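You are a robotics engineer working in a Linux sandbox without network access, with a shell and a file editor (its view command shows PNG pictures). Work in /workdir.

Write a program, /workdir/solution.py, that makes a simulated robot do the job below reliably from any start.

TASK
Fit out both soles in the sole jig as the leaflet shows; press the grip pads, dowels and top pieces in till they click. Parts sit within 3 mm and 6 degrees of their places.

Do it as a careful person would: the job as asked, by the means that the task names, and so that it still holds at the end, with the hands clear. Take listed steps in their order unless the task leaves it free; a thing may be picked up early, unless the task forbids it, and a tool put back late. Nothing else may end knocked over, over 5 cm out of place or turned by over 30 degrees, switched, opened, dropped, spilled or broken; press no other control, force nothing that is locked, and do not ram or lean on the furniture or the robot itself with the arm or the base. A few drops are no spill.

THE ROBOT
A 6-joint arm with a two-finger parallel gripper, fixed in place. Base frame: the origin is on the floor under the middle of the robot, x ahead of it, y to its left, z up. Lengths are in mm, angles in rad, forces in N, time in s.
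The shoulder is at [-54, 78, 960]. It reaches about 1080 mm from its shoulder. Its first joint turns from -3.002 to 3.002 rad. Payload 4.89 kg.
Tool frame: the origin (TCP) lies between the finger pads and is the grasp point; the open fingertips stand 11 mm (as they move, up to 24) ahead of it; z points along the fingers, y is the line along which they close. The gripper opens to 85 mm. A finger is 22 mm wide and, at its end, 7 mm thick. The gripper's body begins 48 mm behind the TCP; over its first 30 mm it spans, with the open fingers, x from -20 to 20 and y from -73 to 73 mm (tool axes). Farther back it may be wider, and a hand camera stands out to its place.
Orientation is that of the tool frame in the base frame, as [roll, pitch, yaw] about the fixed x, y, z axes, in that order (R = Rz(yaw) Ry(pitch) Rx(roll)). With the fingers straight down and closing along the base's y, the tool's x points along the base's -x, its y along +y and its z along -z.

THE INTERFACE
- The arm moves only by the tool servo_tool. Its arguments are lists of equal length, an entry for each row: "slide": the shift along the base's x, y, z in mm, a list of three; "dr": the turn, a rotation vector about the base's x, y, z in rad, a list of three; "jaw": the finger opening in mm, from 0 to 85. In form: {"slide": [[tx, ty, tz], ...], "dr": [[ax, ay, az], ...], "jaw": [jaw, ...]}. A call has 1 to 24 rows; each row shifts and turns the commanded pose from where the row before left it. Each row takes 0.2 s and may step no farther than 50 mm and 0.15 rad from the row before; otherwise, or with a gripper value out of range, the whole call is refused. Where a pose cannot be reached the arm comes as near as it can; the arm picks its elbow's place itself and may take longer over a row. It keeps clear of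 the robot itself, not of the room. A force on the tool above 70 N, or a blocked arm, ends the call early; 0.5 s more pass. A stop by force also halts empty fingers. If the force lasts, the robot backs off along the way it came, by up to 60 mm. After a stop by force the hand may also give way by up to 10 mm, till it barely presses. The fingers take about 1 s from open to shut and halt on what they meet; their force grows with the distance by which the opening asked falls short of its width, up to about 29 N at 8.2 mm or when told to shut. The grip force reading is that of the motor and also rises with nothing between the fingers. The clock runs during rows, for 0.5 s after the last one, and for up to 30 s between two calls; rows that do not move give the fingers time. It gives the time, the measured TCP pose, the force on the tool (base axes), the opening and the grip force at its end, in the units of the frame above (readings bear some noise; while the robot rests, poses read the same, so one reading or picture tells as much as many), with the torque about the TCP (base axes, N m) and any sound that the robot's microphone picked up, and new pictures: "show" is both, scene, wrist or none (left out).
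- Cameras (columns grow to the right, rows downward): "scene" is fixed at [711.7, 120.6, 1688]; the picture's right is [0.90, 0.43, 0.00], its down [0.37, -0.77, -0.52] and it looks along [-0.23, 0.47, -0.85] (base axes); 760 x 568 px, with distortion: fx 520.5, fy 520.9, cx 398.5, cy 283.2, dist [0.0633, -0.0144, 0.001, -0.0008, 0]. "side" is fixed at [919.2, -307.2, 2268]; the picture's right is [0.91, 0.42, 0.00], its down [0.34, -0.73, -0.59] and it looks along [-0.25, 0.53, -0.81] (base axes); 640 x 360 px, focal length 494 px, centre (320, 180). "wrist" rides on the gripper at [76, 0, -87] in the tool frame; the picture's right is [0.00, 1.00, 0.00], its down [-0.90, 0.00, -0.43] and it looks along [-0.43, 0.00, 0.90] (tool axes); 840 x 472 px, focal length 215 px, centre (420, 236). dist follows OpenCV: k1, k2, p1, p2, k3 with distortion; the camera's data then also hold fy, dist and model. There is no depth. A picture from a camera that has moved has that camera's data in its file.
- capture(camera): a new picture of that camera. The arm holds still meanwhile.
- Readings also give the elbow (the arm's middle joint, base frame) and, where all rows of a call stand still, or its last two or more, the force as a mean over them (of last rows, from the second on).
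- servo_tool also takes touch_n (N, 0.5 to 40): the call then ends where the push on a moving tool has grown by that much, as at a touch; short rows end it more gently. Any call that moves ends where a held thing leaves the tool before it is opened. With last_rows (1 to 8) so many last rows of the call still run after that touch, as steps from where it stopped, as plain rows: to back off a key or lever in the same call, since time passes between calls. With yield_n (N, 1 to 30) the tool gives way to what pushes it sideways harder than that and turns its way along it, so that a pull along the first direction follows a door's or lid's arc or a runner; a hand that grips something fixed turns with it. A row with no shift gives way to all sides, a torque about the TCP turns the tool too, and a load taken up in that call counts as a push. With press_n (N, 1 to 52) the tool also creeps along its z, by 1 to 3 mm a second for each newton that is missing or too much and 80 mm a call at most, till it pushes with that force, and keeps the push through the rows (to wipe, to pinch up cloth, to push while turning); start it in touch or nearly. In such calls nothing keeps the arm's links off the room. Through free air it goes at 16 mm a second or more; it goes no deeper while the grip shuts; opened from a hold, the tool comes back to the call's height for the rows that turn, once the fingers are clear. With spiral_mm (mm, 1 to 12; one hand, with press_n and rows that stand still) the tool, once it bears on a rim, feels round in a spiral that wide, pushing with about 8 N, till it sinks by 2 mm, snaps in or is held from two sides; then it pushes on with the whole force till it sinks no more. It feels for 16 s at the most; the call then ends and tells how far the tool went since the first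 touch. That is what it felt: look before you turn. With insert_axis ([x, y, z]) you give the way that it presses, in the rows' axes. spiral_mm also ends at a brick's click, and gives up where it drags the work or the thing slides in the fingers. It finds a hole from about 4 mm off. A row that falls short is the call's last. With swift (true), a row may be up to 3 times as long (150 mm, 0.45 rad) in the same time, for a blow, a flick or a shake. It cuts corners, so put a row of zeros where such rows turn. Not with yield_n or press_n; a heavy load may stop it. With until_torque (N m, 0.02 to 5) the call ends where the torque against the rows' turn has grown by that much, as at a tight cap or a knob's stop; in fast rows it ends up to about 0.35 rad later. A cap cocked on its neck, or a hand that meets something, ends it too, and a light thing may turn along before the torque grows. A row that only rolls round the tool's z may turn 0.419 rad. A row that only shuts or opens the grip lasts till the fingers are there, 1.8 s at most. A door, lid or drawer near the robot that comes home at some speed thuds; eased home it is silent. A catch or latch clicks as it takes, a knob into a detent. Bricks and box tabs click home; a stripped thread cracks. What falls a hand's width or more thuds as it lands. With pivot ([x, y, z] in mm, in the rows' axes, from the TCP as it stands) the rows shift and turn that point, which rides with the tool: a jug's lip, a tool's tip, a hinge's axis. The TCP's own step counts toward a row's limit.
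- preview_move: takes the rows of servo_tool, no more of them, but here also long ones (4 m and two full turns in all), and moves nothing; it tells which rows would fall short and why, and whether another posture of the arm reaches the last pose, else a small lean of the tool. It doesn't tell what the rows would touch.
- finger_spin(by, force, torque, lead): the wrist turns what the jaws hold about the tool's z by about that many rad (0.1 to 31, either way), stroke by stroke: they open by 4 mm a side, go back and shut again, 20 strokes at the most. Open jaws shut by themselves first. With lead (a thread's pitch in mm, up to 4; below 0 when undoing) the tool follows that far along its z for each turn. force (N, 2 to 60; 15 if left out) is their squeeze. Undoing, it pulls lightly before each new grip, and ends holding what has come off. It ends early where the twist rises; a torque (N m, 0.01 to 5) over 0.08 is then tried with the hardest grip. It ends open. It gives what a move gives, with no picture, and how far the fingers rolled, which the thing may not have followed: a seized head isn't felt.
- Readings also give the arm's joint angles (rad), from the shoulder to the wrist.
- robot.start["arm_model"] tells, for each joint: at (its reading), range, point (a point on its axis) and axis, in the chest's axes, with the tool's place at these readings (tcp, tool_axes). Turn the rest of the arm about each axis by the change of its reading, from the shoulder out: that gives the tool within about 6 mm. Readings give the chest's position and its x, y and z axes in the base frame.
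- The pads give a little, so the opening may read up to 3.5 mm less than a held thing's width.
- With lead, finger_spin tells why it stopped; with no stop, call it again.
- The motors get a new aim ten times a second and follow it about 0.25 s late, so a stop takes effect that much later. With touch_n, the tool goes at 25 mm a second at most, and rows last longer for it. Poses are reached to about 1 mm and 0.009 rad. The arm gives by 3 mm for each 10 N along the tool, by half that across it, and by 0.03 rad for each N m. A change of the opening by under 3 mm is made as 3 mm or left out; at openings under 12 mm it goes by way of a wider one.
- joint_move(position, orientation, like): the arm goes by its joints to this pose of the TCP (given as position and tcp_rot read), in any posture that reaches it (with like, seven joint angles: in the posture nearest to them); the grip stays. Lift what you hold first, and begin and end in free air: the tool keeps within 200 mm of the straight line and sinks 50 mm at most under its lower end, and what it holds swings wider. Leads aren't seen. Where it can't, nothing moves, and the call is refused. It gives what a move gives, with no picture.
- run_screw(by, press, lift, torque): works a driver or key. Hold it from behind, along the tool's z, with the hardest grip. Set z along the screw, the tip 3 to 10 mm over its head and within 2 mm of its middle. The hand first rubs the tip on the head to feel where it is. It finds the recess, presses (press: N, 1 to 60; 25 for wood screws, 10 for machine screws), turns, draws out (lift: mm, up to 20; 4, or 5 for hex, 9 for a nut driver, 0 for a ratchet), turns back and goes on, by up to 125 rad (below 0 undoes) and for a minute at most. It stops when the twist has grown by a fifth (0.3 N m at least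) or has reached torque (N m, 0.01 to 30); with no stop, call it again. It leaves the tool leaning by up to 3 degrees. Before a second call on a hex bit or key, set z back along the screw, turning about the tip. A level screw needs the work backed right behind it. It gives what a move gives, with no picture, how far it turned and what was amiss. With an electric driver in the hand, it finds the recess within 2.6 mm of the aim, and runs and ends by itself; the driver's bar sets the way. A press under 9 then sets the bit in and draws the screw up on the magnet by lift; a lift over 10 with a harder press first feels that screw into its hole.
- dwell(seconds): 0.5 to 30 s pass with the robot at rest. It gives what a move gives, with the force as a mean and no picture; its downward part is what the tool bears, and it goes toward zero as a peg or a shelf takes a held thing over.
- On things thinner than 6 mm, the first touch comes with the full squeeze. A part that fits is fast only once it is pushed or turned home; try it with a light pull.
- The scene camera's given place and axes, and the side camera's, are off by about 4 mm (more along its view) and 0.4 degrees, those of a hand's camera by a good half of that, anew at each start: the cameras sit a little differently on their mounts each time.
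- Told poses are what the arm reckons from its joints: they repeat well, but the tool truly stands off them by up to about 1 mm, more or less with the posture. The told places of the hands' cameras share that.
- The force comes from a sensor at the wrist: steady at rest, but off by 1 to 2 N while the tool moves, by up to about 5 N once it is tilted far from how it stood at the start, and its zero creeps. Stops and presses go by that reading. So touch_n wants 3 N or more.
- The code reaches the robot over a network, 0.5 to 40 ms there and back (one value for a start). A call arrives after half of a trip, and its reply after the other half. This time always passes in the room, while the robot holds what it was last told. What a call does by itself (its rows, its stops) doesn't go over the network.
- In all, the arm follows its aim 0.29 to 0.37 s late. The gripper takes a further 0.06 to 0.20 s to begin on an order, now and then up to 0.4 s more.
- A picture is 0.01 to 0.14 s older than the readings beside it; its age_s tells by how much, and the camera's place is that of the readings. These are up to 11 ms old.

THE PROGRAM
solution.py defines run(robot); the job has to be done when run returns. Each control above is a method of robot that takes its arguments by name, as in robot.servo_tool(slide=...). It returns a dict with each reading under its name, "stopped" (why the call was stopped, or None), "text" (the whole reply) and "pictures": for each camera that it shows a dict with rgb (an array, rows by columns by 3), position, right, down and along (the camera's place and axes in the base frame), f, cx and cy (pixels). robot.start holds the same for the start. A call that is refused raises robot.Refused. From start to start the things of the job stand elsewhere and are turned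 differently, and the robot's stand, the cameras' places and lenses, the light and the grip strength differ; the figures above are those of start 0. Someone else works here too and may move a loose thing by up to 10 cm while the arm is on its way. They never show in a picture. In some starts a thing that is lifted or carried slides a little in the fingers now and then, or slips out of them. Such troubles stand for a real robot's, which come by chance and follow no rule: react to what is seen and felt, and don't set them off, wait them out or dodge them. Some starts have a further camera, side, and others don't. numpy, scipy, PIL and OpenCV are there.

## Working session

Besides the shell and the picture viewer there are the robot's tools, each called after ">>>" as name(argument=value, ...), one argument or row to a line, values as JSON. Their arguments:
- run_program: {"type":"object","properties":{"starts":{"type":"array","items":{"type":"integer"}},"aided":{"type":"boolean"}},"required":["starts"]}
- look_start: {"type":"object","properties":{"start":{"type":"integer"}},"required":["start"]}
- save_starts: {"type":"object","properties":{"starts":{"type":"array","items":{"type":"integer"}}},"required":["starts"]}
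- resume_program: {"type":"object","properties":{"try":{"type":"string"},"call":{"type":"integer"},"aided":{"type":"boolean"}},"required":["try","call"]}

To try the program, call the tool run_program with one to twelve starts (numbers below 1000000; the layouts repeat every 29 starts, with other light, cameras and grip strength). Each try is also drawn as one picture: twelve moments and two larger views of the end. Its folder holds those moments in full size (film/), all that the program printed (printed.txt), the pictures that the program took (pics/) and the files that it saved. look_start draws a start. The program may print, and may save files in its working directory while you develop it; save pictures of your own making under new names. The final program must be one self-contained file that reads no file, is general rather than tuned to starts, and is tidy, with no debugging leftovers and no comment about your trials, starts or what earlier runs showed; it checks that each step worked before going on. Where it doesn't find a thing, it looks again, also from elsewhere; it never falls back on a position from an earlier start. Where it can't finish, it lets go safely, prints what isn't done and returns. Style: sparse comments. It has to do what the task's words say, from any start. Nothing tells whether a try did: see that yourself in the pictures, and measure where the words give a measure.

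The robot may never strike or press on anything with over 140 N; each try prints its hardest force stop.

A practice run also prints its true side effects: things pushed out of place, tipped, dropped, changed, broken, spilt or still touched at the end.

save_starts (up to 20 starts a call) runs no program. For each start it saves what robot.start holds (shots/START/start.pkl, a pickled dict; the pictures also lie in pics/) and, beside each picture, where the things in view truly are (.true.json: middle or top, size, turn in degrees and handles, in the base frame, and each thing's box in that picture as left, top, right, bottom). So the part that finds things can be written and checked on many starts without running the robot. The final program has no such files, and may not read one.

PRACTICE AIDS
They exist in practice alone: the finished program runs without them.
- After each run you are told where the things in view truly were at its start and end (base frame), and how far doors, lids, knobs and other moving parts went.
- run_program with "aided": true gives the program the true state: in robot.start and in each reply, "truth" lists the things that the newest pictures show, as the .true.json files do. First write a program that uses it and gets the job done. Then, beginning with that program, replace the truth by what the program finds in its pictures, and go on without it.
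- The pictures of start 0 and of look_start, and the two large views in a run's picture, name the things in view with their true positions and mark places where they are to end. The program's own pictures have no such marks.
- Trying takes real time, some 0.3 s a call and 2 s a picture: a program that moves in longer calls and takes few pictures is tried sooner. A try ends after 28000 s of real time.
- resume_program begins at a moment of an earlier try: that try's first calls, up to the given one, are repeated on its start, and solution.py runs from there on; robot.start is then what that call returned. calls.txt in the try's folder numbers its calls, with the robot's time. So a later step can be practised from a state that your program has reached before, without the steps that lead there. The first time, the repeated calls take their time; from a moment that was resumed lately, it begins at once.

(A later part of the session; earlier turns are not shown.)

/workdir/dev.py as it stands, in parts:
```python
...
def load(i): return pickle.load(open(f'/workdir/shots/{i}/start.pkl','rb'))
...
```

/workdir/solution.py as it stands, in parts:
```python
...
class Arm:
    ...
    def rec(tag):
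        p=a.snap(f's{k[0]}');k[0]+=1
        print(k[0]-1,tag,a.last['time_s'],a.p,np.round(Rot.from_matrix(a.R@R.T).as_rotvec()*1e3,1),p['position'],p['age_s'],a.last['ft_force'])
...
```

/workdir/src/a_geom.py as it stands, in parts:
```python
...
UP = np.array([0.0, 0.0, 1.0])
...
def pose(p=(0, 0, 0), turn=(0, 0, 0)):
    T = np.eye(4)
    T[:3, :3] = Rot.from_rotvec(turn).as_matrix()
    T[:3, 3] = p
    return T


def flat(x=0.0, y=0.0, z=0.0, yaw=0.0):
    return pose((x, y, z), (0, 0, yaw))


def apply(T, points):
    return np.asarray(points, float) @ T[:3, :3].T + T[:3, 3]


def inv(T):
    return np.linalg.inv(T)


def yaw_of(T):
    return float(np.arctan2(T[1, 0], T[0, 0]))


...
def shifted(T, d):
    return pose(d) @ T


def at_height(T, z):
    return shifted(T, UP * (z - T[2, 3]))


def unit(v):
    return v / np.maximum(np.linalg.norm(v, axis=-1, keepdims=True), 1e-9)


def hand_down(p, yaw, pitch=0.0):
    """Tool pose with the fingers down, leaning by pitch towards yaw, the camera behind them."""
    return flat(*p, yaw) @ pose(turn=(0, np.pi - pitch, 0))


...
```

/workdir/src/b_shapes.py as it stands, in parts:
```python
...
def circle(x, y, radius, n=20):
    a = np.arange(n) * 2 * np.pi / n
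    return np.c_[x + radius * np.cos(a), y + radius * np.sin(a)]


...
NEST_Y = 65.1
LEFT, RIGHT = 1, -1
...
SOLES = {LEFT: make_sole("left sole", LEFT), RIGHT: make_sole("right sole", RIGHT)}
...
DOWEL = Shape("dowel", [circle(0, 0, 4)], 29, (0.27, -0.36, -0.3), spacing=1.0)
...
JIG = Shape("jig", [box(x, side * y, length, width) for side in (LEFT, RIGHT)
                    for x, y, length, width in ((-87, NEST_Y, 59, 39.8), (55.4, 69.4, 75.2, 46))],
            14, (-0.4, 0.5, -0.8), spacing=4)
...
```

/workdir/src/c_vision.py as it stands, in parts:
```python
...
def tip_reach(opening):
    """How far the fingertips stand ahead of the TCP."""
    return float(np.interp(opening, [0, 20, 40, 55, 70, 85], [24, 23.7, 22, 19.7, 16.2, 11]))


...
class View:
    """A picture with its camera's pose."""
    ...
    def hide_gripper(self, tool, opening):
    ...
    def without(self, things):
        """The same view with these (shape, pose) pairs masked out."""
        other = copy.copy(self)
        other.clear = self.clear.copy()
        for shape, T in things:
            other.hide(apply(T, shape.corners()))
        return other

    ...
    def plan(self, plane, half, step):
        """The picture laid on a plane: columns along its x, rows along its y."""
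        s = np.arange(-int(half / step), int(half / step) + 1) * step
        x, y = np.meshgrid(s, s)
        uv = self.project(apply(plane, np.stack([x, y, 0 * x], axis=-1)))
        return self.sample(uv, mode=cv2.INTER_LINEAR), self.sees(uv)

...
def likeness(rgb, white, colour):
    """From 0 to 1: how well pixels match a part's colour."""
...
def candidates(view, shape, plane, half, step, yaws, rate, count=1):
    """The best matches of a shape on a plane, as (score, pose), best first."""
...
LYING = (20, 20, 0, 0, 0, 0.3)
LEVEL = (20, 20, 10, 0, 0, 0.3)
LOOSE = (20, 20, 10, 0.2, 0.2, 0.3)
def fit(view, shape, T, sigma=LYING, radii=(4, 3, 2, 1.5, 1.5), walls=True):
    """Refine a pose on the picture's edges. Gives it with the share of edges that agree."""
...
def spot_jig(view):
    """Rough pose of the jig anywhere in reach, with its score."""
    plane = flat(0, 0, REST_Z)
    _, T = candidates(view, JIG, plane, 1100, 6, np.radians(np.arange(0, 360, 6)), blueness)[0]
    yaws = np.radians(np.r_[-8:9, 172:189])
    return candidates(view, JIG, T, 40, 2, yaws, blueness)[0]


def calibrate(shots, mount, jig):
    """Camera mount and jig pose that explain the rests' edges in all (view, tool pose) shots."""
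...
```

```bash
cd /workdir; cat > src/d_hand.py <<'E'
# ---------------------------------------------------------------- the arm

class Hand:
    """Moves the tool and keeps the latest readings."""

    def __init__(self, robot):
        self.robot = robot
        self.reply = robot.start
        self.aim = self.tool
        self.jaw = 85.0
        model = robot.start["arm_model"]
        joints, side = np.array(model["point"]), np.array(model["axis"][1])

        def span(v):
            return np.linalg.norm(v - side * (v @ side))

        self.hub = joints[0] + robot.start["chest position"]
        self.length = span(joints[3] - joints[1]) + span(joints[4] - joints[3])
        self.offset = (joints[6] - joints[0]) @ side
        roll_axis = np.array(model["axis"][6])
        self.nose = (model["tcp"] - joints[5]) @ roll_axis
        self.neck = abs((joints[6] - joints[5]) @ np.array(model["axis"][5]))

    @property
    def tool(self):
        T = pose(self.reply["position"])
        T[:3, :3] = Rot.from_euler("xyz", self.reply["tcp_rot"]).as_matrix()
        return T

    @property
    def opening(self):
        return self.reply["gripper_width"]

    @property
    def force(self):
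        return np.array(self.reply["ft_force"], float)

    def arm_plane(self, T):
        wrist = T[:3, 3] - self.nose * T[:3, 2] - self.hub
        return wrist, np.arctan2(wrist[1], wrist[0]) - np.arcsin(self.offset / np.hypot(*wrist[:2]))

    def spare_reach(self, T):
        wrist, angle = self.arm_plane(T)
        side = np.array([-np.sin(angle), np.cos(angle), 0])
        return self.length - np.linalg.norm(wrist - self.neck * unit(np.cross(T[:3, 2], side)) - self.offset * side)

    def within_reach(self, T, spare=6):
        """T, drawn towards the robot as far as is needed."""
        inward = unit((self.hub - T[:3, 3]) * (1, 1, 0))
        for _ in range(200):
            if self.spare_reach(T) >= spare:
                break
            T = shifted(T, 2 * inward)
        return T

    def send(self, slides, turns=None, **options):
        turns = np.zeros((len(slides), 3)) if turns is None else turns
        self.reply = self.robot.servo_tool(
            slide=np.asarray(slides, float).tolist(), dr=np.asarray(turns, float).tolist(),
            jaw=[float(self.jaw)] * len(slides), show="none", **options)
        if self.reply["stopped"] or "press_n" in options or "out of reach" in self.reply["text"]:
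            self.aim = self.tool
            return not self.reply["stopped"]
        for slide, turn in zip(slides, turns):
            self.aim[:3, 3] += slide
            self.aim[:3, :3] = Rot.from_rotvec(turn).as_matrix() @ self.aim[:3, :3]
        return True

    def move(self, *goals, jaw=None, step=40.0, settle=2, **options):
        """Go through the goals in straight lines. False if the robot stopped on the way."""
        if jaw is not None:
            self.jaw = jaw
        rows, last = [], self.aim
        for goal in goals:
            slide = goal[:3, 3] - last[:3, 3]
            turn = Rot.from_matrix(goal[:3, :3] @ last[:3, :3].T).as_rotvec()
            n = int(max(np.linalg.norm(slide) / step, np.linalg.norm(turn) / 0.14)) + 1
            rows += [np.r_[slide, turn] / n] * n
            last = goal
        rows = np.array(rows + [np.zeros(6)] * settle)
        return all(self.send(rows[i:i + 24, :3], rows[i:i + 24, 3:], **options) for i in range(0, len(rows), 24))

    def grip(self, jaw):
        self.jaw = float(np.clip(jaw, 0, 85))
        self.send(np.zeros((2, 3)))
        return self.opening


E
cat > src/log.py <<'E'
import pickle,time as _t
class Logged:
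    def __init__(s,robot):
        s._r=robot;s.start=robot.start;s.Refused=robot.Refused;s.rec=[];s.f=open('log.txt','w');s.n=0
    def __getattr__(s,name):
        def call(**k):
            o=getattr(s._r,name)(**k);s.n+=1
            r={a:b for a,b in o.items() if a!='pictures'}
            r['pictures']={c:{a:b for a,b in p.items() if a!='rgb'} for c,p in o.get('pictures',{}).items()}
            s.rec.append((name,k,r))
            if name=='capture': s.f.write(f"{s.n} capture {k}\n")
            else:
                std=('time_s','position','tcp_rot','ft_force','ft_torque','gripper_width','grasp_force','joint','elbow','chest')
                extra=[l for l in o['text'].split('\n') if not l.startswith(std)]
                d=np.sum(k['slide'],0).round(1).tolist() if 'slide' in k else ''
                opt={a:b for a,b in k.items() if a not in('slide','dr','jaw','show')}
                s.f.write(f"{s.n} t{o.get('time_s')} {len(k.get('slide',[]))}r {d} j{k.get('jaw',[''])[-1]} {opt or ''} -> {o.get('position')} F{o.get('ft_force')} w{o.get('gripper_width')} g{o.get('grasp_force')} {' / '.join(extra)}\n")
            s.f.flush();return o
        return call
    def note(s,*a):
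        s.f.write('   # '+' '.join(str(np.round(x,2)) if isinstance(x,(float,np.ndarray)) else str(x) for x in a)+'\n');s.f.flush()
    def save(s): pickle.dump((s.rec,{a:b for a,b in s.start.items() if a!='pictures'}),open('rec.pkl','wb'))
def desc(T): return f'{T[:3,3].round(2).tolist()} yaw {np.degrees(yaw_of(T)):.2f} tilt {np.degrees(T[:3,2][:2]).round(2).tolist()}'
np.set_printoptions(precision=2,suppress=True,linewidth=200)
E
cat > src/x_base.py <<'E'
MOUNT=pose((75.6,0,-86.1));MOUNT[:3,:3]=np.array([[0,1,0],[-.9026,0,-.4305],[-.4305,0,.9026]]).T
class X:
    def __init__(s,robot):
        s.r=robot;s.h=Hand(robot);s.mount=MOUNT.copy()
    def look(s):
        p=s.r.capture(camera='wrist')['pictures']['wrist'];v=View(p,s.h.tool@s.mount);v.hide_gripper(s.h.tool,s.h.opening);return v
    def above(s,p,yaw,height):
        T=hand_down((0,0,0),yaw);return s.h.within_reach(shifted(T,np.array(p)+UP*height-(T@s.mount)[:3,3]))
    def cal(s):
        h=s.h;sc,jig=max((spot_jig(View(p)) for p in s.r.start['pictures'].values()),key=lambda f:f[0])
        y=yaw_of(jig);shots=[]
        h.move(s.above(apply(jig,(-40,0,0)),y,230));v=s.look()
        sc,jig=candidates(v,JIG,jig,60,1,np.radians(np.arange(-6,6.1,1)),blueness)[0];s.r.note(sc,desc(jig));shots.append((v,h.tool))
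        rgb,seen=v.plan(jig@flat(0,0,-20),220,4);l=rgb[seen];l=l[l.sum(1)>np.percentile(l.sum(1),60)];s.white=np.median(l,0);s.r.note(s.white)
        for x,yy,hh,dy in[(-10,40,160,-1.3),(-50,0,150,0),(-10,-40,160,1.3),(0,0,170,0)]:
            h.move(s.above(apply(jig,(x,yy,0)),y+dy,hh));shots.append((s.look(),h.tool));s.r.note('aim err',(h.tool-h.aim)[:3,3])
        s.mount,s.jig,share=calibrate(shots,s.mount,jig)
        d=inv(MOUNT)@s.mount;s.r.note(desc(s.jig),share,d[:3,3],Rot.from_matrix(d[:3,:3]).as_rotvec()*1e3)
    def rate(s,shape): return lambda rgb:likeness(rgb,s.white,shape.colour)
    def find(s,shape,T,half=15,sigma=LYING,v=None,span=12):
        v=v or s.look()
        sc,T=candidates(v,shape,T,half,1 if shape is not DOWEL else .5,np.radians(np.arange(-span,span+1,2)),s.rate(shape))[0]
        T,q=fit(v,shape,T,sigma);T2,q2=fit(v,shape,T,LEVEL,(2,1.5));T3,q3=fit(v,shape,T,LOOSE,(2,1.5))
        s.r.note(shape.name,sc,desc(T),q,'level',T2[2,3],q2,'loose',desc(T3),q3);return T
def run(robot):
    r=Logged(robot)
    try: test(X(r))
    finally: r.save()
E
cat > src/x1.py <<'E'
def test(s):
    h=s.h;r=s.r;s.cal();y=yaw_of(s.jig)
    for jaw in(0,30):
        P=apply(s.jig,(-87,-65,0))
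        h.move(hand_down(P+UP*40,y),jaw=jaw);h.grip(jaw)
        h.move(hand_down(P+UP*28,y))
        h.move(hand_down(P+UP*18,y),step=.6,touch_n=3)
        h.send(np.zeros((3,3)))
        h.move(shifted(h.aim,UP*-2));h.move(shifted(h.aim,UP*-2))
        h.move(hand_down(P+UP*60,y))
    for side,c in((LEFT,(239,892)),(RIGHT,(134,945))):
        sh=SOLES[side];T=flat(*c,772,np.radians(63))
        h.move(at_height(h.aim,850),s.above(apply(T,(-55,0,0)),yaw_of(T),170),jaw=85)
        T=s.find(sh,T)
        pitch=.1 if side==LEFT else .45
        G=T@hand_down((-30,0,-5),0,pitch)@flat(z=-10)
        r.note('spare',h.spare_reach(G))
        h.move(shifted(G,UP*40),G,jaw=72)
        s.look()
        h.grip(0)
        hold=inv(h.tool)@T
        T1,q=fit(s.look(),sh,T,LOOSE);r.note('gripped',desc(T1),q)
        h.move(shifted(G,UP*35))
        T1,q=fit(s.look(),sh,h.tool@hold,LOOSE);r.note('lifted',desc(inv(h.tool@hold)@T1),q)
        goal=s.jig@flat(0,side*NEST_Y,10)
        h.move(shifted(goal@inv(hold),UP*35))
        v=s.look();T1,q=fit(v,sh,h.tool@hold,LOOSE);r.note('hover',desc(inv(h.tool@hold)@T1),q)
        hold=inv(h.tool)@T1
        h.move(shifted(goal@inv(hold),UP*13));r.note('err',desc(inv(goal)@h.tool@hold))
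        h.move(shifted(goal@inv(hold),UP*-2),step=1.5,touch_n=4);r.note('err',desc(inv(goal)@h.tool@hold))
        h.grip(70)
        h.move(shifted(h.aim,UP*50),s.above(apply(goal,(-60,0,0)),y,170))
        T=s.find(sh,goal);r.note('rel',desc(inv(goal)@T))
    r.capture(camera='scene')
E
cat > mk.sh <<'E'
cd /workdir/src; cat a_geom.py b_shapes.py c_vision.py d_hand.py "$@" > ../solution.py
E
sh mk.sh log.py x_base.py x1.py
```

```text
(no output)
```

>>> run_program(
  starts=[0],
)

```text
start 0: the program ran to its end; ended at 80 s after 57 calls; force stops 0; side effects: none; picture: runs/006_start0/film.png
truly, at the start (base frame, mm): left sole middle [239.0, 892.0, 767.0], turned 63.0 degrees; dark heel lift middle [639.0, 440.0, 763.0], turned 48.0 degrees; pale heel lift middle [516.0, 442.0, 763.0], turned 48.0 degrees; tan heel lift middle [694.0, 501.0, 763.0], turned 48.0 degrees; right sole middle [134.0, 945.0, 767.0], turned 63.0 degrees; dark heel lift middle [626.0, 563.0, 763.0], turned 48.0 degrees; pale heel lift middle [707.0, 379.0, 763.0], turned 48.0 degrees; tan heel lift middle [584.0, 380.0, 763.0], turned 48.0 degrees; heel dowel middle [735.0, 438.0, 763.0], turned -42.0 degrees; heel dowel middle [761.0, 466.0, 763.0], turned -42.0 degrees; rubber top piece middle [652.0, 318.0, 764.0], turned 48.0 degrees; grip pad middle [706.0, 604.0, 760.0], turned -42.0 degrees; heel dowel middle [763.0, 412.0, 763.0], turned -42.0 degrees; heel dowel middle [789.0, 440.0, 763.0], turned -42.0 degrees; rubber top piece middle [571.0, 502.0, 764.0], turned 48.0 degrees; grip pad middle [795.0, 523.0, 760.0], turned -42.0 degrees
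truly, at the end (base frame, mm): left sole middle [397.0, 781.0, 767.0], turned 45.0 degrees; dark heel lift middle [639.0, 440.0, 763.0], turned 48.0 degrees; pale heel lift middle [516.0, 442.0, 763.0], turned 48.0 degrees; tan heel lift middle [694.0, 501.0, 763.0], turned 48.0 degrees; right sole middle [490.0, 686.0, 767.0], turned 45.0 degrees; dark heel lift middle [626.0, 563.0, 763.0], turned 48.0 degrees; pale heel lift middle [707.0, 379.0, 763.0], turned 48.0 degrees; tan heel lift middle [584.0, 380.0, 763.0], turned 48.0 degrees; heel dowel middle [735.0, 438.0, 763.0], turned -42.0 degrees; heel dowel middle [761.0, 466.0, 763.0], turned -42.0 degrees; rubber top piece middle [652.0, 318.0, 764.0], turned 48.0 degrees; grip pad middle [706.0, 604.0, 760.0], turned -42.0 degrees; heel dowel middle [763.0, 412.0, 763.0], turned -42.0 degrees; heel dowel middle [789.0, 440.0, 763.0], turned -42.0 degrees; rubber top piece middle [571.0, 502.0, 764.0], turned 48.0 degrees; grip pad middle [795.0, 523.0, 760.0], turned -42.0 degrees
```

```bash
cd /workdir; cat $(ls -d runs/* | tail -1)/log.txt | grep -v capture
```

```text
1 t5.0 12r [224.0, 243.9, -165.0] j85.0  -> [468.7, 753.6, 903.7] F[0.1, 0.2, -0.1] w85.0 g0.0 mean force: [0.05, 0.71, 0.26]
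   # 0.93 [443.14, 730.95, 760.2] yaw 45.00 tilt [0.0, 0.0]
   # [170.33 166.97 157.23]
3 t8.3 12r [4.6, -39.0, -70.0] j85.0  -> [474.0, 715.4, 834.0] F[-0.4, 0.6, 0.5] w85.0 g0.1 mean force: [-0.39, 0.63, 0.19]
   # aim err [ 0.4   0.45 -0.1 ]
5 t11.5 12r [-12.4, 34.1, -10.0] j85.0  -> [462.2, 749.0, 824.3] F[-0.4, 0.3, 0.1] w85.0 g0.0 mean force: [-0.35, 0.19, 0.17]
   # aim err [ 0.95 -0.05  0.2 ]
7 t14.7 12r [-34.1, 12.4, 10.0] j85.0  -> [427.9, 761.0, 834.0] F[0.1, 0.3, -0.1] w85.0 g0.0 mean force: [-0.09, 0.17, 0.02]
   # aim err [ 0.75 -0.4  -0.1 ]
9 t17.8 12r [69.5, 23.0, 10.0] j85.0  -> [496.7, 784.3, 843.7] F[-0.5, 0.1, 0.0] w85.0 g0.0 mean force: [-0.47, 0.19, 0.07]
   # aim err [ 0.1 -0.1 -0.4]
   # [442.51, 732.86, 760.2] yaw 44.72 tilt [0.0, 0.0] 0.99 [ 2.21 -0.78 -0.12] [-3.35 -1.79  3.09]
11 t20.1 7r [-70.2, -158.9, -43.9] j0.0  -> [426.9, 625.6, 799.8] F[0.1, 0.3, 0.1] w0.0 g23.1 mean force: [-0.32, -0.14, -0.01]
12 t21.2 2r [0.0, 0.0, 0.0] j0.0  -> [426.9, 625.6, 799.7] F[-0.1, 0.5, 0.4] w0.0 g23.4 mean force: [-0.12, 0.38, 0.19]
13 t22.5 3r [0.0, 0.0, -12.0] j0.0  -> [426.7, 625.6, 787.8] F[-0.4, 0.1, 0.2] w0.0 g23.4 mean force: [-0.27, 0.19, 0.11]
14 t24.8 19r [0.0, 0.0, -10.0] j0.0 {'touch_n': 3} -> [426.8, 625.4, 785.5] F[-0.1, 0.1, 0.9] w0.0 g23.6 stopped in row 9: the force on the tool changed by as much as was asked; the commanded pose now lies on the row's line, as far along as the tool got
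15 t26.1 3r [0.0, 0.0, 0.0] j0.0  -> [426.8, 625.4, 785.5] F[-0.7, 0.0, 0.8] w0.0 g23.3 mean force: [-0.43, 0.19, 0.65]
16 t27.5 3r [0.0, 0.0, -2.0] j0.0  -> [426.8, 625.4, 785.5] F[-1.0, -0.9, 4.5] w0.0 g23.3 mean force: [-1.09, -0.67, 4.37]
17 t28.8 3r [0.0, 0.0, -2.0] j0.0  -> [426.8, 625.4, 785.4] F[-2.1, -1.7, 9.0] w0.0 g23.7 mean force: [-1.91, -1.65, 8.73]
18 t30.1 3r [-0.4, 0.1, 38.7] j0.0  -> [426.4, 625.3, 820.1] F[-0.2, 0.2, 0.1] w0.0 g23.1 mean force: [-0.56, -0.07, 0.0]
19 t31.4 3r [0.0, 0.0, -20.0] j30.0  -> [426.2, 625.1, 800.3] F[-0.4, 0.3, 0.2] w30.1 g0.0 mean force: [-0.16, 0.49, 0.04]
20 t32.6 2r [0.0, 0.0, 0.0] j30.0  -> [426.3, 625.1, 800.5] F[-0.3, 0.4, 0.3] w30.1 g0.0 mean force: [-0.26, 0.4, 0.16]
21 t33.9 3r [0.0, 0.0, -12.0] j30.0  -> [426.3, 625.2, 788.3] F[-0.3, 0.1, 0.2] w30.1 g0.0 mean force: [-0.26, 0.32, 0.11]
22 t36.3 19r [0.0, 0.0, -10.0] j30.0 {'touch_n': 3} -> [426.0, 625.3, 785.1] F[0.1, 0.6, 1.0] w30.1 g0.2 stopped in row 9: the force on the tool changed by as much as was asked; the commanded pose now lies on the row's line, as far along as the tool got
23 t37.6 3r [0.0, 0.0, 0.0] j30.0  -> [425.9, 625.3, 785.2] F[-0.4, 0.4, 0.7] w30.1 g0.7 mean force: [-0.27, 0.52, 0.75]
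24 t39.0 3r [0.0, 0.0, -2.0] j30.0  -> [425.9, 625.4, 785.1] F[-1.2, -0.1, 4.4] w30.1 g0.3 mean force: [-1.2, -0.01, 4.34]
25 t40.3 3r [0.0, 0.0, -2.0] j30.0  -> [425.9, 625.4, 785.0] F[-2.2, -0.9, 8.9] w30.1 g0.3 mean force: [-1.94, -1.07, 8.78]
26 t41.6 3r [0.4, 0.2, 39.1] j30.0  -> [426.8, 625.5, 820.0] F[-0.5, 0.2, -0.3] w30.1 g0.0 mean force: [-0.56, -0.02, -0.01]
27 t44.6 11r [-180.3, 263.0, 35.9] j85.0  -> [246.7, 888.2, 856.0] F[0.2, 0.2, 0.1] w85.0 g0.1 mean force: [-0.74, 0.15, 0.81]
   # left sole 0.86 [240.02, 890.59, 772.0] yaw 62.52 tilt [0.0, 0.0] 1.0 level 771.59 1.0 loose [239.98, 890.6, 771.57] yaw 62.52 tilt [-0.22, 0.05] 0.99
   # spare 69.77
29 t46.7 6r [-20.4, -25.4, -79.2] j72.0  -> [226.4, 863.0, 777.4] F[0.1, 0.1, -0.5] w72.1 g0.1 mean force: [0.06, 0.04, -0.45]
31 t48.5 2r [0.0, 0.0, 0.0] j0.0  -> [226.3, 863.0, 777.7] F[-0.1, -0.3, 0.0] w53.9 g27.7 mean force: [0.0, -0.14, 0.0]
   # gripped [240.58, 890.17, 772.1] yaw 62.73 tilt [0.05, -0.16] 0.86
33 t49.8 3r [0.0, 0.0, 35.0] j0.0  -> [226.4, 862.9, 812.4] F[0.0, 0.0, -1.5] w53.9 g28.2 mean force: [-0.03, -0.36, -1.36]
   # lifted [-0.11, -0.75, 0.07] yaw 0.16 tilt [-0.15, -0.28] 0.84
35 t52.0 7r [149.5, -106.0, -1.1] j0.0  -> [375.8, 757.2, 811.5] F[-0.4, 0.2, -1.7] w53.9 g27.8 mean force: [0.32, -0.22, -1.55]
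   # hover [-0.09, -0.85, 0.08] yaw 0.09 tilt [-0.1, -0.28] 0.89
37 t53.4 3r [-0.6, 0.7, -22.0] j0.0  -> [375.4, 758.2, 789.5] F[-0.1, 0.1, -1.7] w53.9 g27.6 mean force: [0.08, 0.33, -1.69]
   # err [0.85, -0.24, 13.59] yaw -0.01 tilt [0.07, 0.01]
38 t56.3 13r [0.0, 0.0, -15.0] j0.0 {'touch_n': 4} -> [375.7, 758.6, 777.4] F[-0.4, -0.1, -0.4] w53.9 g27.5 stopped in row 12: the force on the tool changed by as much as was asked; the commanded pose now lies on the row's line, as far along as the tool got
   # err [1.37, -0.2, 1.64] yaw -0.11 tilt [-0.22, -0.17]
39 t57.9 2r [0.0, 0.0, 0.0] j70.0  -> [375.7, 758.6, 777.4] F[0.0, 0.3, -0.3] w70.0 g0.0 mean force: [-0.06, 0.11, -0.35]
40 t59.8 6r [34.2, 30.5, 76.9] j70.0  -> [409.4, 788.5, 854.3] F[-0.7, 0.1, -0.1] w70.0 g0.0 mean force: [-0.84, 0.19, 0.15]
   # left sole 0.85 [397.49, 779.63, 770.2] yaw 44.49 tilt [0.0, 0.0] 0.79 level 771.57 0.99 loose [397.57, 779.75, 771.55] yaw 44.51 tilt [-0.03, -0.05] 1.0
   # rel [0.92, -0.18, 0.0] yaw -0.23 tilt [0.0, 0.0]
42 t63.0 11r [-269.4, 116.2, 1.8] j85.0  -> [139.7, 905.2, 856.7] F[0.1, 0.2, 0.0] w85.0 g0.1 mean force: [-0.41, 0.12, 0.45]
   # right sole 0.91 [132.91, 945.12, 772.0] yaw 62.78 tilt [0.0, 0.0] 1.0 level 771.86 1.0 loose [132.94, 945.15, 771.98] yaw 62.78 tilt [0.15, 0.04] 1.0
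   # spare 97.7
44 t65.4 8r [-23.3, 9.3, -80.1] j72.0  -> [117.1, 914.0, 776.8] F[0.8, -1.2, -1.0] w72.1 g0.0 mean force: [1.18, -0.98, -0.91]
46 t67.2 2r [0.0, 0.0, 0.0] j0.0  -> [117.1, 913.9, 777.0] F[1.6, -0.9, -0.6] w54.2 g28.5 mean force: [1.02, -1.04, -0.77]
   # gripped [133.01, 944.74, 771.84] yaw 62.76 tilt [0.0, 0.07] 0.94
48 t68.6 3r [0.0, 0.0, 35.0] j0.0  -> [116.8, 913.7, 811.8] F[0.9, -1.2, -2.4] w54.2 g28.7 mean force: [1.01, -1.42, -2.28]
   # lifted [-0.25, -0.31, -0.19] yaw -0.03 tilt [0.06, -0.09] 0.92
50 t72.0 13r [346.4, -252.7, -0.8] j0.0  -> [463.7, 661.4, 810.5] F[1.5, -0.6, -2.4] w54.2 g28.6 mean force: [1.63, -0.69, -2.36]
   # hover [-0.23, -0.32, -0.19] yaw -0.05 tilt [0.05, -0.03] 0.91
52 t73.3 3r [-0.0, 0.4, -21.8] j0.0  -> [463.7, 661.3, 788.3] F[1.1, -0.5, -2.3] w54.2 g28.7 mean force: [1.45, -0.34, -2.36]
   # err [-0.51, -0.82, 13.05] yaw -0.16 tilt [-0.18, -0.03]
53 t76.3 13r [0.0, 0.0, -15.0] j0.0 {'touch_n': 4} -> [463.8, 661.9, 776.7] F[1.7, 0.1, -0.9] w54.2 g28.6 stopped in row 12: the force on the tool changed by as much as was asked; the commanded pose now lies on the row's line, as far along as the tool got
   # err [-0.0, -0.46, 1.55] yaw -0.16 tilt [-0.35, -0.03]
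54 t77.9 2r [0.0, 0.0, 0.0] j70.0  -> [463.8, 661.9, 776.7] F[1.3, -0.3, -1.1] w70.3 g0.0 mean force: [1.36, -0.42, -1.06]
55 t80.2 8r [37.7, 34.6, 77.6] j70.0  -> [501.3, 696.6, 854.2] F[-0.5, 0.2, -0.3] w70.3 g0.0 mean force: [-0.76, -0.16, -0.1]
   # right sole 0.78 [488.37, 686.36, 770.2] yaw 44.57 tilt [0.0, 0.0] 0.69 level 771.76 0.99 loose [488.58, 686.5, 771.74] yaw 44.55 tilt [-0.03, -0.02] 0.99
   # rel [-0.13, -0.21, 0.0] yaw -0.15 tilt [0.0, 0.0]
```

```bash
cd /workdir; cat > src/x2.py <<'E'
def test(s):
    h=s.h;r=s.r;rng=np.random.default_rng(0);out=[]
    for c,y in(((340,720,830),.785),((700,420,830),.3)):
        G=hand_down(c,y);h.move(at_height(G,900),G)
        for k in range(90):
            d=np.r_[rng.uniform(-2,2,2),0] if k<50 else np.r_[.3,.2,-(k-50)*.7]
            h.move(shifted(G,d),settle=1);out.append(np.r_[h.aim[:3,3]-c,h.tool[:3,3]-c,h.reply['joint angles'],h.reply['tcp_rot']])
    np.save('q.npy',out)
E
sh mk.sh log.py x_base.py x2.py
```

```text
(no output)
```

>>> run_program(
  starts=[1],
)

```text
start 1: the program ran to its end; ended at 195 s after 182 calls; force stops 0; side effects: none; picture: runs/007_start1/film.png
truly, at the start (base frame, mm): left sole middle [246.0, 777.0, 767.0], turned 16.0 degrees; dark heel lift middle [650.0, 378.0, 763.0], turned 42.0 degrees; pale heel lift middle [528.0, 392.0, 763.0], turned 42.0 degrees; tan heel lift middle [711.0, 433.0, 763.0], turned 42.0 degrees; right sole middle [213.0, 890.0, 767.0], turned 16.0 degrees; dark heel lift middle [650.0, 501.0, 763.0], turned 42.0 degrees; pale heel lift middle [711.0, 309.0, 763.0], turned 42.0 degrees; tan heel lift middle [589.0, 323.0, 763.0], turned 42.0 degrees; heel dowel middle [746.0, 365.0, 763.0], turned -48.0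 degrees; heel dowel middle [774.0, 391.0, 763.0], turned -48.0 degrees; rubber top piece middle [650.0, 255.0, 764.0], turned 42.0 degrees; grip pad middle [734.0, 533.0, 760.0], turned -48.0 degrees; heel dowel middle [771.0, 337.0, 763.0], turned -48.0 degrees; heel dowel middle [799.0, 362.0, 763.0], turned -48.0 degrees; rubber top piece middle [589.0, 447.0, 764.0], turned 42.0 degrees; grip pad middle [814.0, 444.0, 760.0], turned -48.0 degrees
truly, at the end (base frame, mm): left sole middle [246.0, 777.0, 767.0], turned 16.0 degrees; dark heel lift middle [650.0, 378.0, 763.0], turned 42.0 degrees; pale heel lift middle [528.0, 392.0, 763.0], turned 42.0 degrees; tan heel lift middle [711.0, 433.0, 763.0], turned 42.0 degrees; right sole middle [213.0, 890.0, 767.0], turned 16.0 degrees; dark heel lift middle [650.0, 501.0, 763.0], turned 42.0 degrees; pale heel lift middle [711.0, 309.0, 763.0], turned 42.0 degrees; tan heel lift middle [589.0, 323.0, 763.0], turned 42.0 degrees; heel dowel middle [774.0, 391.0, 763.0], turned -48.0 degrees; rubber top piece middle [650.0, 255.0, 764.0], turned 42.0 degrees; grip pad middle [734.0, 533.0, 760.0], turned -48.0 degrees; heel dowel middle [771.0, 337.0, 763.0], turned -48.0 degrees; rubber top piece middle [589.0, 447.0, 764.0], turned 42.0 degrees; grip pad middle [814.0, 444.0, 760.0], turned -48.0 degrees; heel parts board middle [682.0, 406.0, 750.0], turned -48.0 degrees; leaflet middle [767.0, 774.0, 873.0], turned -54.0 degrees
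```

```bash
cd /workdir; python3 -c "
import numpy as np,cv2,glob
np.set_printoptions(precision=2,suppress=True,linewidth=200)
q=np.load(sorted(glob.glob('runs/*/q.npy'))[-1]);ims=[]
for a in(q[:90],q[90:]):
    im=np.full((600,600,3),255,np.uint8);f=lambda p:(int(300+p[0]*100),int(300-p[1]*100))
    for r in a[:50]:
        cv2.line(im,f(r[:2]),f(r[3:5]),(200,200,200),1);cv2.circle(im,f(r[3:5]),3,(0,0,255),-1);cv2.circle(im,f(r[:2]),2,(255,0,0),-1)
    ims.append(im);print((a[50:,3:6]-a[50:,:3]).T.round(1));print(a[0,6:])
cv2.imwrite('v/a.png',np.hstack(ims))
"
```

```text
[[ 0.1  0.1  0.1  0.1  0.   0.   0.1  0.   0.1  0.1  0.   0.2  0.2  0.2  0.1  0.1  0.2  0.3  0.2  0.2  0.   0.1  0.1  0.1  0.3  0.3  0.2  0.2  0.2  0.2  0.2  0.2  0.2  0.2  0.2  0.2  0.2  0.4  0.4
   0.1]
 [ 0.3  0.3  0.4  0.1  0.3  0.3  1.3  1.3  1.2  1.2  1.2  1.2  1.2  1.2  1.2  1.2  1.3  1.1  1.3  1.3  1.3  1.3  1.3  1.1  1.2  1.2  1.   1.   1.   1.1  1.2  1.3  1.3  1.1  1.   0.9  1.   0.9  0.9
   1.1]
 [ 0.1 -0.4  0.4  0.  -0.2  0.6  0.3  0.1 -0.4  0.4  0.1 -0.3  0.5  0.1  0.   0.8  0.2 -0.2 -0.4  0.4  0.  -0.3  0.5  0.1 -0.3  0.4  0.5 -0.2  0.5  0.4  0.  -0.3  0.4  0.1 -0.5  0.2  0.2 -0.1  0.7
   0.3]]
[ 1.02  0.82  0.    1.22  2.04  1.57  0.24 -3.14 -0.   -2.36]
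[[ 0.5  0.6  0.6  0.7  0.6  0.7  0.5  0.5  0.4  0.4  0.6  0.4  0.4  0.4  0.6  0.6  0.3  0.4  0.4  0.3  0.3  0.3  0.3  0.5  0.2  0.2  0.3  0.1  0.1  0.3  0.3  0.5  0.5  0.5  0.5  0.5  0.5  0.3  0.3
   0.3]
 [ 1.4  1.2  1.2  1.3  1.2  1.2  1.3  1.2  1.2  1.2  1.3  1.2  1.2  1.2  1.2  1.2  1.3  1.3  1.3  1.3  1.2  1.3  1.1  1.3  1.3  1.3  1.3  1.4  1.4  1.3  1.3  1.3  1.3  1.3  1.3  1.3  1.5  1.3  1.5
   1.5]
 [ 0.  -0.5  0.3  0.2 -0.3  0.5  0.1 -0.2 -0.4  0.3 -0.1 -0.3  0.5  0.  -0.2  0.5  0.1 -0.2  0.5  0.1 -0.2  0.5  0.3  0.1 -0.4  0.3  0.1 -0.2  0.5  0.2  0.  -0.5  0.3 -0.1 -0.2  0.6  0.2 -0.2 -0.6
   0.2]]
[ 0.4   0.81  0.    1.25  2.05  1.57  0.1   3.14  0.   -2.84]
```

View /workdir/v/a.png

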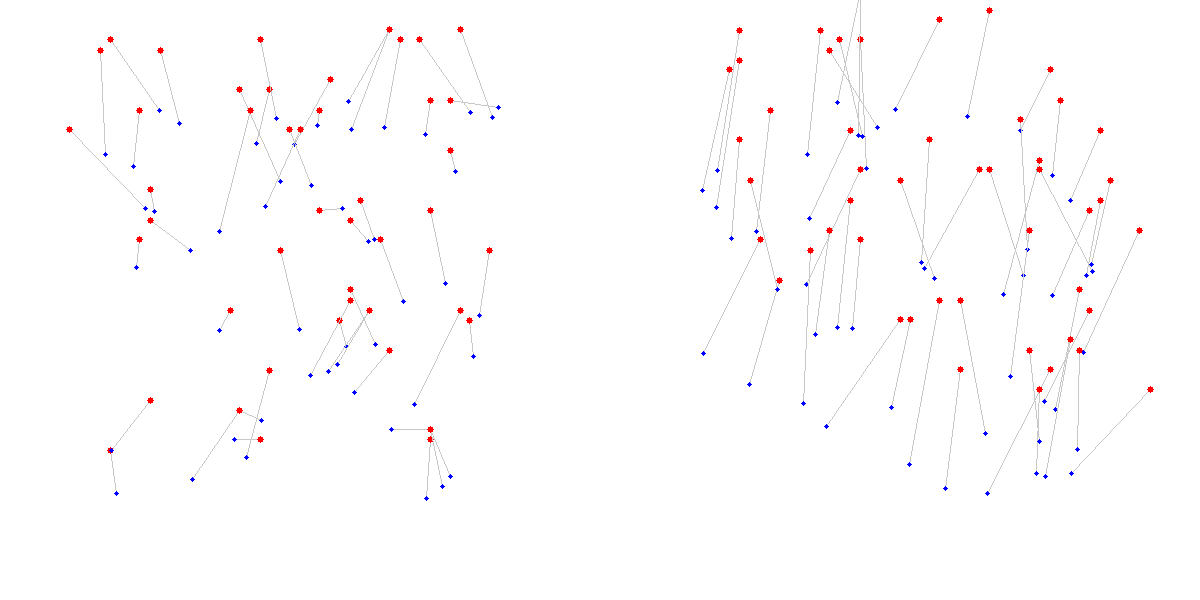

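```bash
cd /workdir; cat > src/x3.py <<'E'
def fine(s,G):
    h=s.h;h.move(G)
    for k in range(3):
        e=G[:3,3]-h.tool[:3,3]
        if np.hypot(*e[:2])<.45:break
        h.move(shifted(h.aim,e*(.8,.8,0)),settle=1)
def pick(s,sh,c,z,yaw,depth,width,gy=0):
    h=s.h;r=s.r;T=flat(*c,z,np.radians(yaw))
    h.move(at_height(h.aim,850),at_height(s.above(T[:3,3],yaw_of(T),125),850),s.above(T[:3,3],yaw_of(T),125),jaw=min(85,width+16))
    T=s.find(sh,T,8,(20,20,0,0,0,0) if sh is DOWEL else LYING,span=0 if sh is DOWEL else 10)
    G=T@hand_down((0,0,tip_reach(width)-.5-depth),0)
    h.move(shifted(G,UP*25),shifted(G,UP*15));fine(s,shifted(G,UP*12));h.move(shifted(h.aim,UP*-12))
    h.grip(0);hold=inv(h.tool)@T;r.note('hold',hold[:3,3])
    T1,q=fit(s.look(),sh,T,LOOSE);r.note('gripped',desc(inv(T)@T1),q)
    h.move(at_height(h.aim,835))
    T1,q=fit(s.look(),sh,h.tool@hold,LOOSE if sh is not DOWEL else (5,5,.3,.01,.01,0));r.note('lifted',desc(inv(h.tool@hold)@T1),q)
    return hold
def aimat(s,sh,hold,side,local,others=()):
    h=s.h;r=s.r;S=s.sole[side]
    h.move(h.within_reach(S@hand_down((0,0,63),0)))
    v=s.look();T1,q=fit(v,sh,h.tool@hold,(5,5,2,.02,.02,.1) if sh is not DOWEL else (5,5,.3,.01,.01,0));r.note('hover',desc(inv(h.tool@hold)@T1),q)
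    if sh is not DOWEL:hold=inv(h.tool)@T1
    S1,q=fit(v.without([(sh,T1)]+list(others)),SOLES[side],S,LEVEL,(3,2,1.5));r.note('sole',desc(inv(S)@S1),q)
    s.sole[side]=S1=at_height(S1,772)
    return S1@local,hold
def steps(s,goal,hold,z0,z1,fmax):
    h=s.h;r=s.r
    fine(s,shifted(goal@inv(hold),UP*z0));r.note('err',desc(inv(goal)@h.tool@hold))
    for z in np.arange(z0,z1,-1.):
        h.move(shifted(h.aim,-UP*(1 if h.force[2]<4 else 2)),settle=2);r.note('dz',(inv(goal)@h.tool@hold)[:3,3])
        if h.force[2]>fmax or 'click' in h.reply['text']:break
    s.look()
def start(s):
    s.mount=MOUNT@pose((1.606,-.521,-.604),(-3.078e-3,2.288e-3,-1.797e-3));s.white=np.array([170,167,157.]);s.sole={}
    for side,c in((LEFT,(397,781)),(RIGHT,(490,686))):
        T=flat(*c,772,.785);s.h.move(s.above(apply(T,(-55,0,0)),.785,170),jaw=85);s.sole[side]=s.find(SOLES[side],T)
def test(s):
    h=s.h;r=s.r;start(s)
    hold=pick(s,PAD,(706,604),766,-42,5,50)
    goal,hold=aimat(s,PAD,hold,LEFT,flat(PAD_X,PAD_Y,6))
    steps(s,goal,hold,9,-14,30)
    h.grip(66);h.move(shifted(h.aim,UP*50));s.find(PAD,goal)
    hold=pick(s,DOWEL,(735,438),777,48,11,8)
    goal,hold=aimat(s,DOWEL,hold,LEFT,flat(DOWEL_X[0],0,22))
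    steps(s,goal,hold,10,-14,30)
    h.grip(24);h.move(shifted(h.aim,UP*50));s.look()
    r.capture(camera='scene')
E
sh mk.sh log.py x_base.py x3.py
```

```text
(no output)
```

>>> resume_program(
  try="runs/006_start0",
  call=57,
)

```text
start 0: the program ran to its end; ended at 193 s after 87 calls; force stops 0; side effects: none; picture: runs/008_start0/film.png
truly, at the start (base frame, mm): left sole middle [239.0, 892.0, 767.0], turned 63.0 degrees; dark heel lift middle [639.0, 440.0, 763.0], turned 48.0 degrees; pale heel lift middle [516.0, 442.0, 763.0], turned 48.0 degrees; tan heel lift middle [694.0, 501.0, 763.0], turned 48.0 degrees; right sole middle [134.0, 945.0, 767.0], turned 63.0 degrees; dark heel lift middle [626.0, 563.0, 763.0], turned 48.0 degrees; pale heel lift middle [707.0, 379.0, 763.0], turned 48.0 degrees; tan heel lift middle [584.0, 380.0, 763.0], turned 48.0 degrees; heel dowel middle [735.0, 438.0, 763.0], turned -42.0 degrees; heel dowel middle [761.0, 466.0, 763.0], turned -42.0 degrees; rubber top piece middle [652.0, 318.0, 764.0], turned 48.0 degrees; grip pad middle [706.0, 604.0, 760.0], turned -42.0 degrees; heel dowel middle [763.0, 412.0, 763.0], turned -42.0 degrees; heel dowel middle [789.0, 440.0, 763.0], turned -42.0 degrees; rubber top piece middle [571.0, 502.0, 764.0], turned 48.0 degrees; grip pad middle [795.0, 523.0, 760.0], turned -42.0 degrees
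truly, at the end (base frame, mm): left sole middle [398.0, 781.0, 767.0], turned 45.0 degrees; dark heel lift middle [639.0, 440.0, 763.0], turned 48.0 degrees; pale heel lift middle [516.0, 442.0, 763.0], turned 48.0 degrees; tan heel lift middle [694.0, 501.0, 763.0], turned 48.0 degrees; right sole middle [490.0, 686.0, 767.0], turned 45.0 degrees; dark heel lift middle [626.0, 563.0, 763.0], turned 48.0 degrees; pale heel lift middle [707.0, 379.0, 763.0], turned 48.0 degrees; tan heel lift middle [584.0, 380.0, 763.0], turned 48.0 degrees; heel dowel middle [345.0, 725.0, 779.0], turned -43.0 degrees; heel dowel middle [761.0, 466.0, 763.0], turned -42.0 degrees; rubber top piece middle [652.0, 318.0, 764.0], turned 48.0 degrees; grip pad middle [436.0, 821.0, 772.0], turned 47.0 degrees; heel dowel middle [763.0, 412.0, 763.0], turned -42.0 degrees; heel dowel middle [789.0, 440.0, 763.0], turned -42.0 degrees; rubber top piece middle [571.0, 502.0, 764.0], turned 48.0 degrees; grip pad middle [795.0, 523.0, 760.0], turned -42.0 degrees
```

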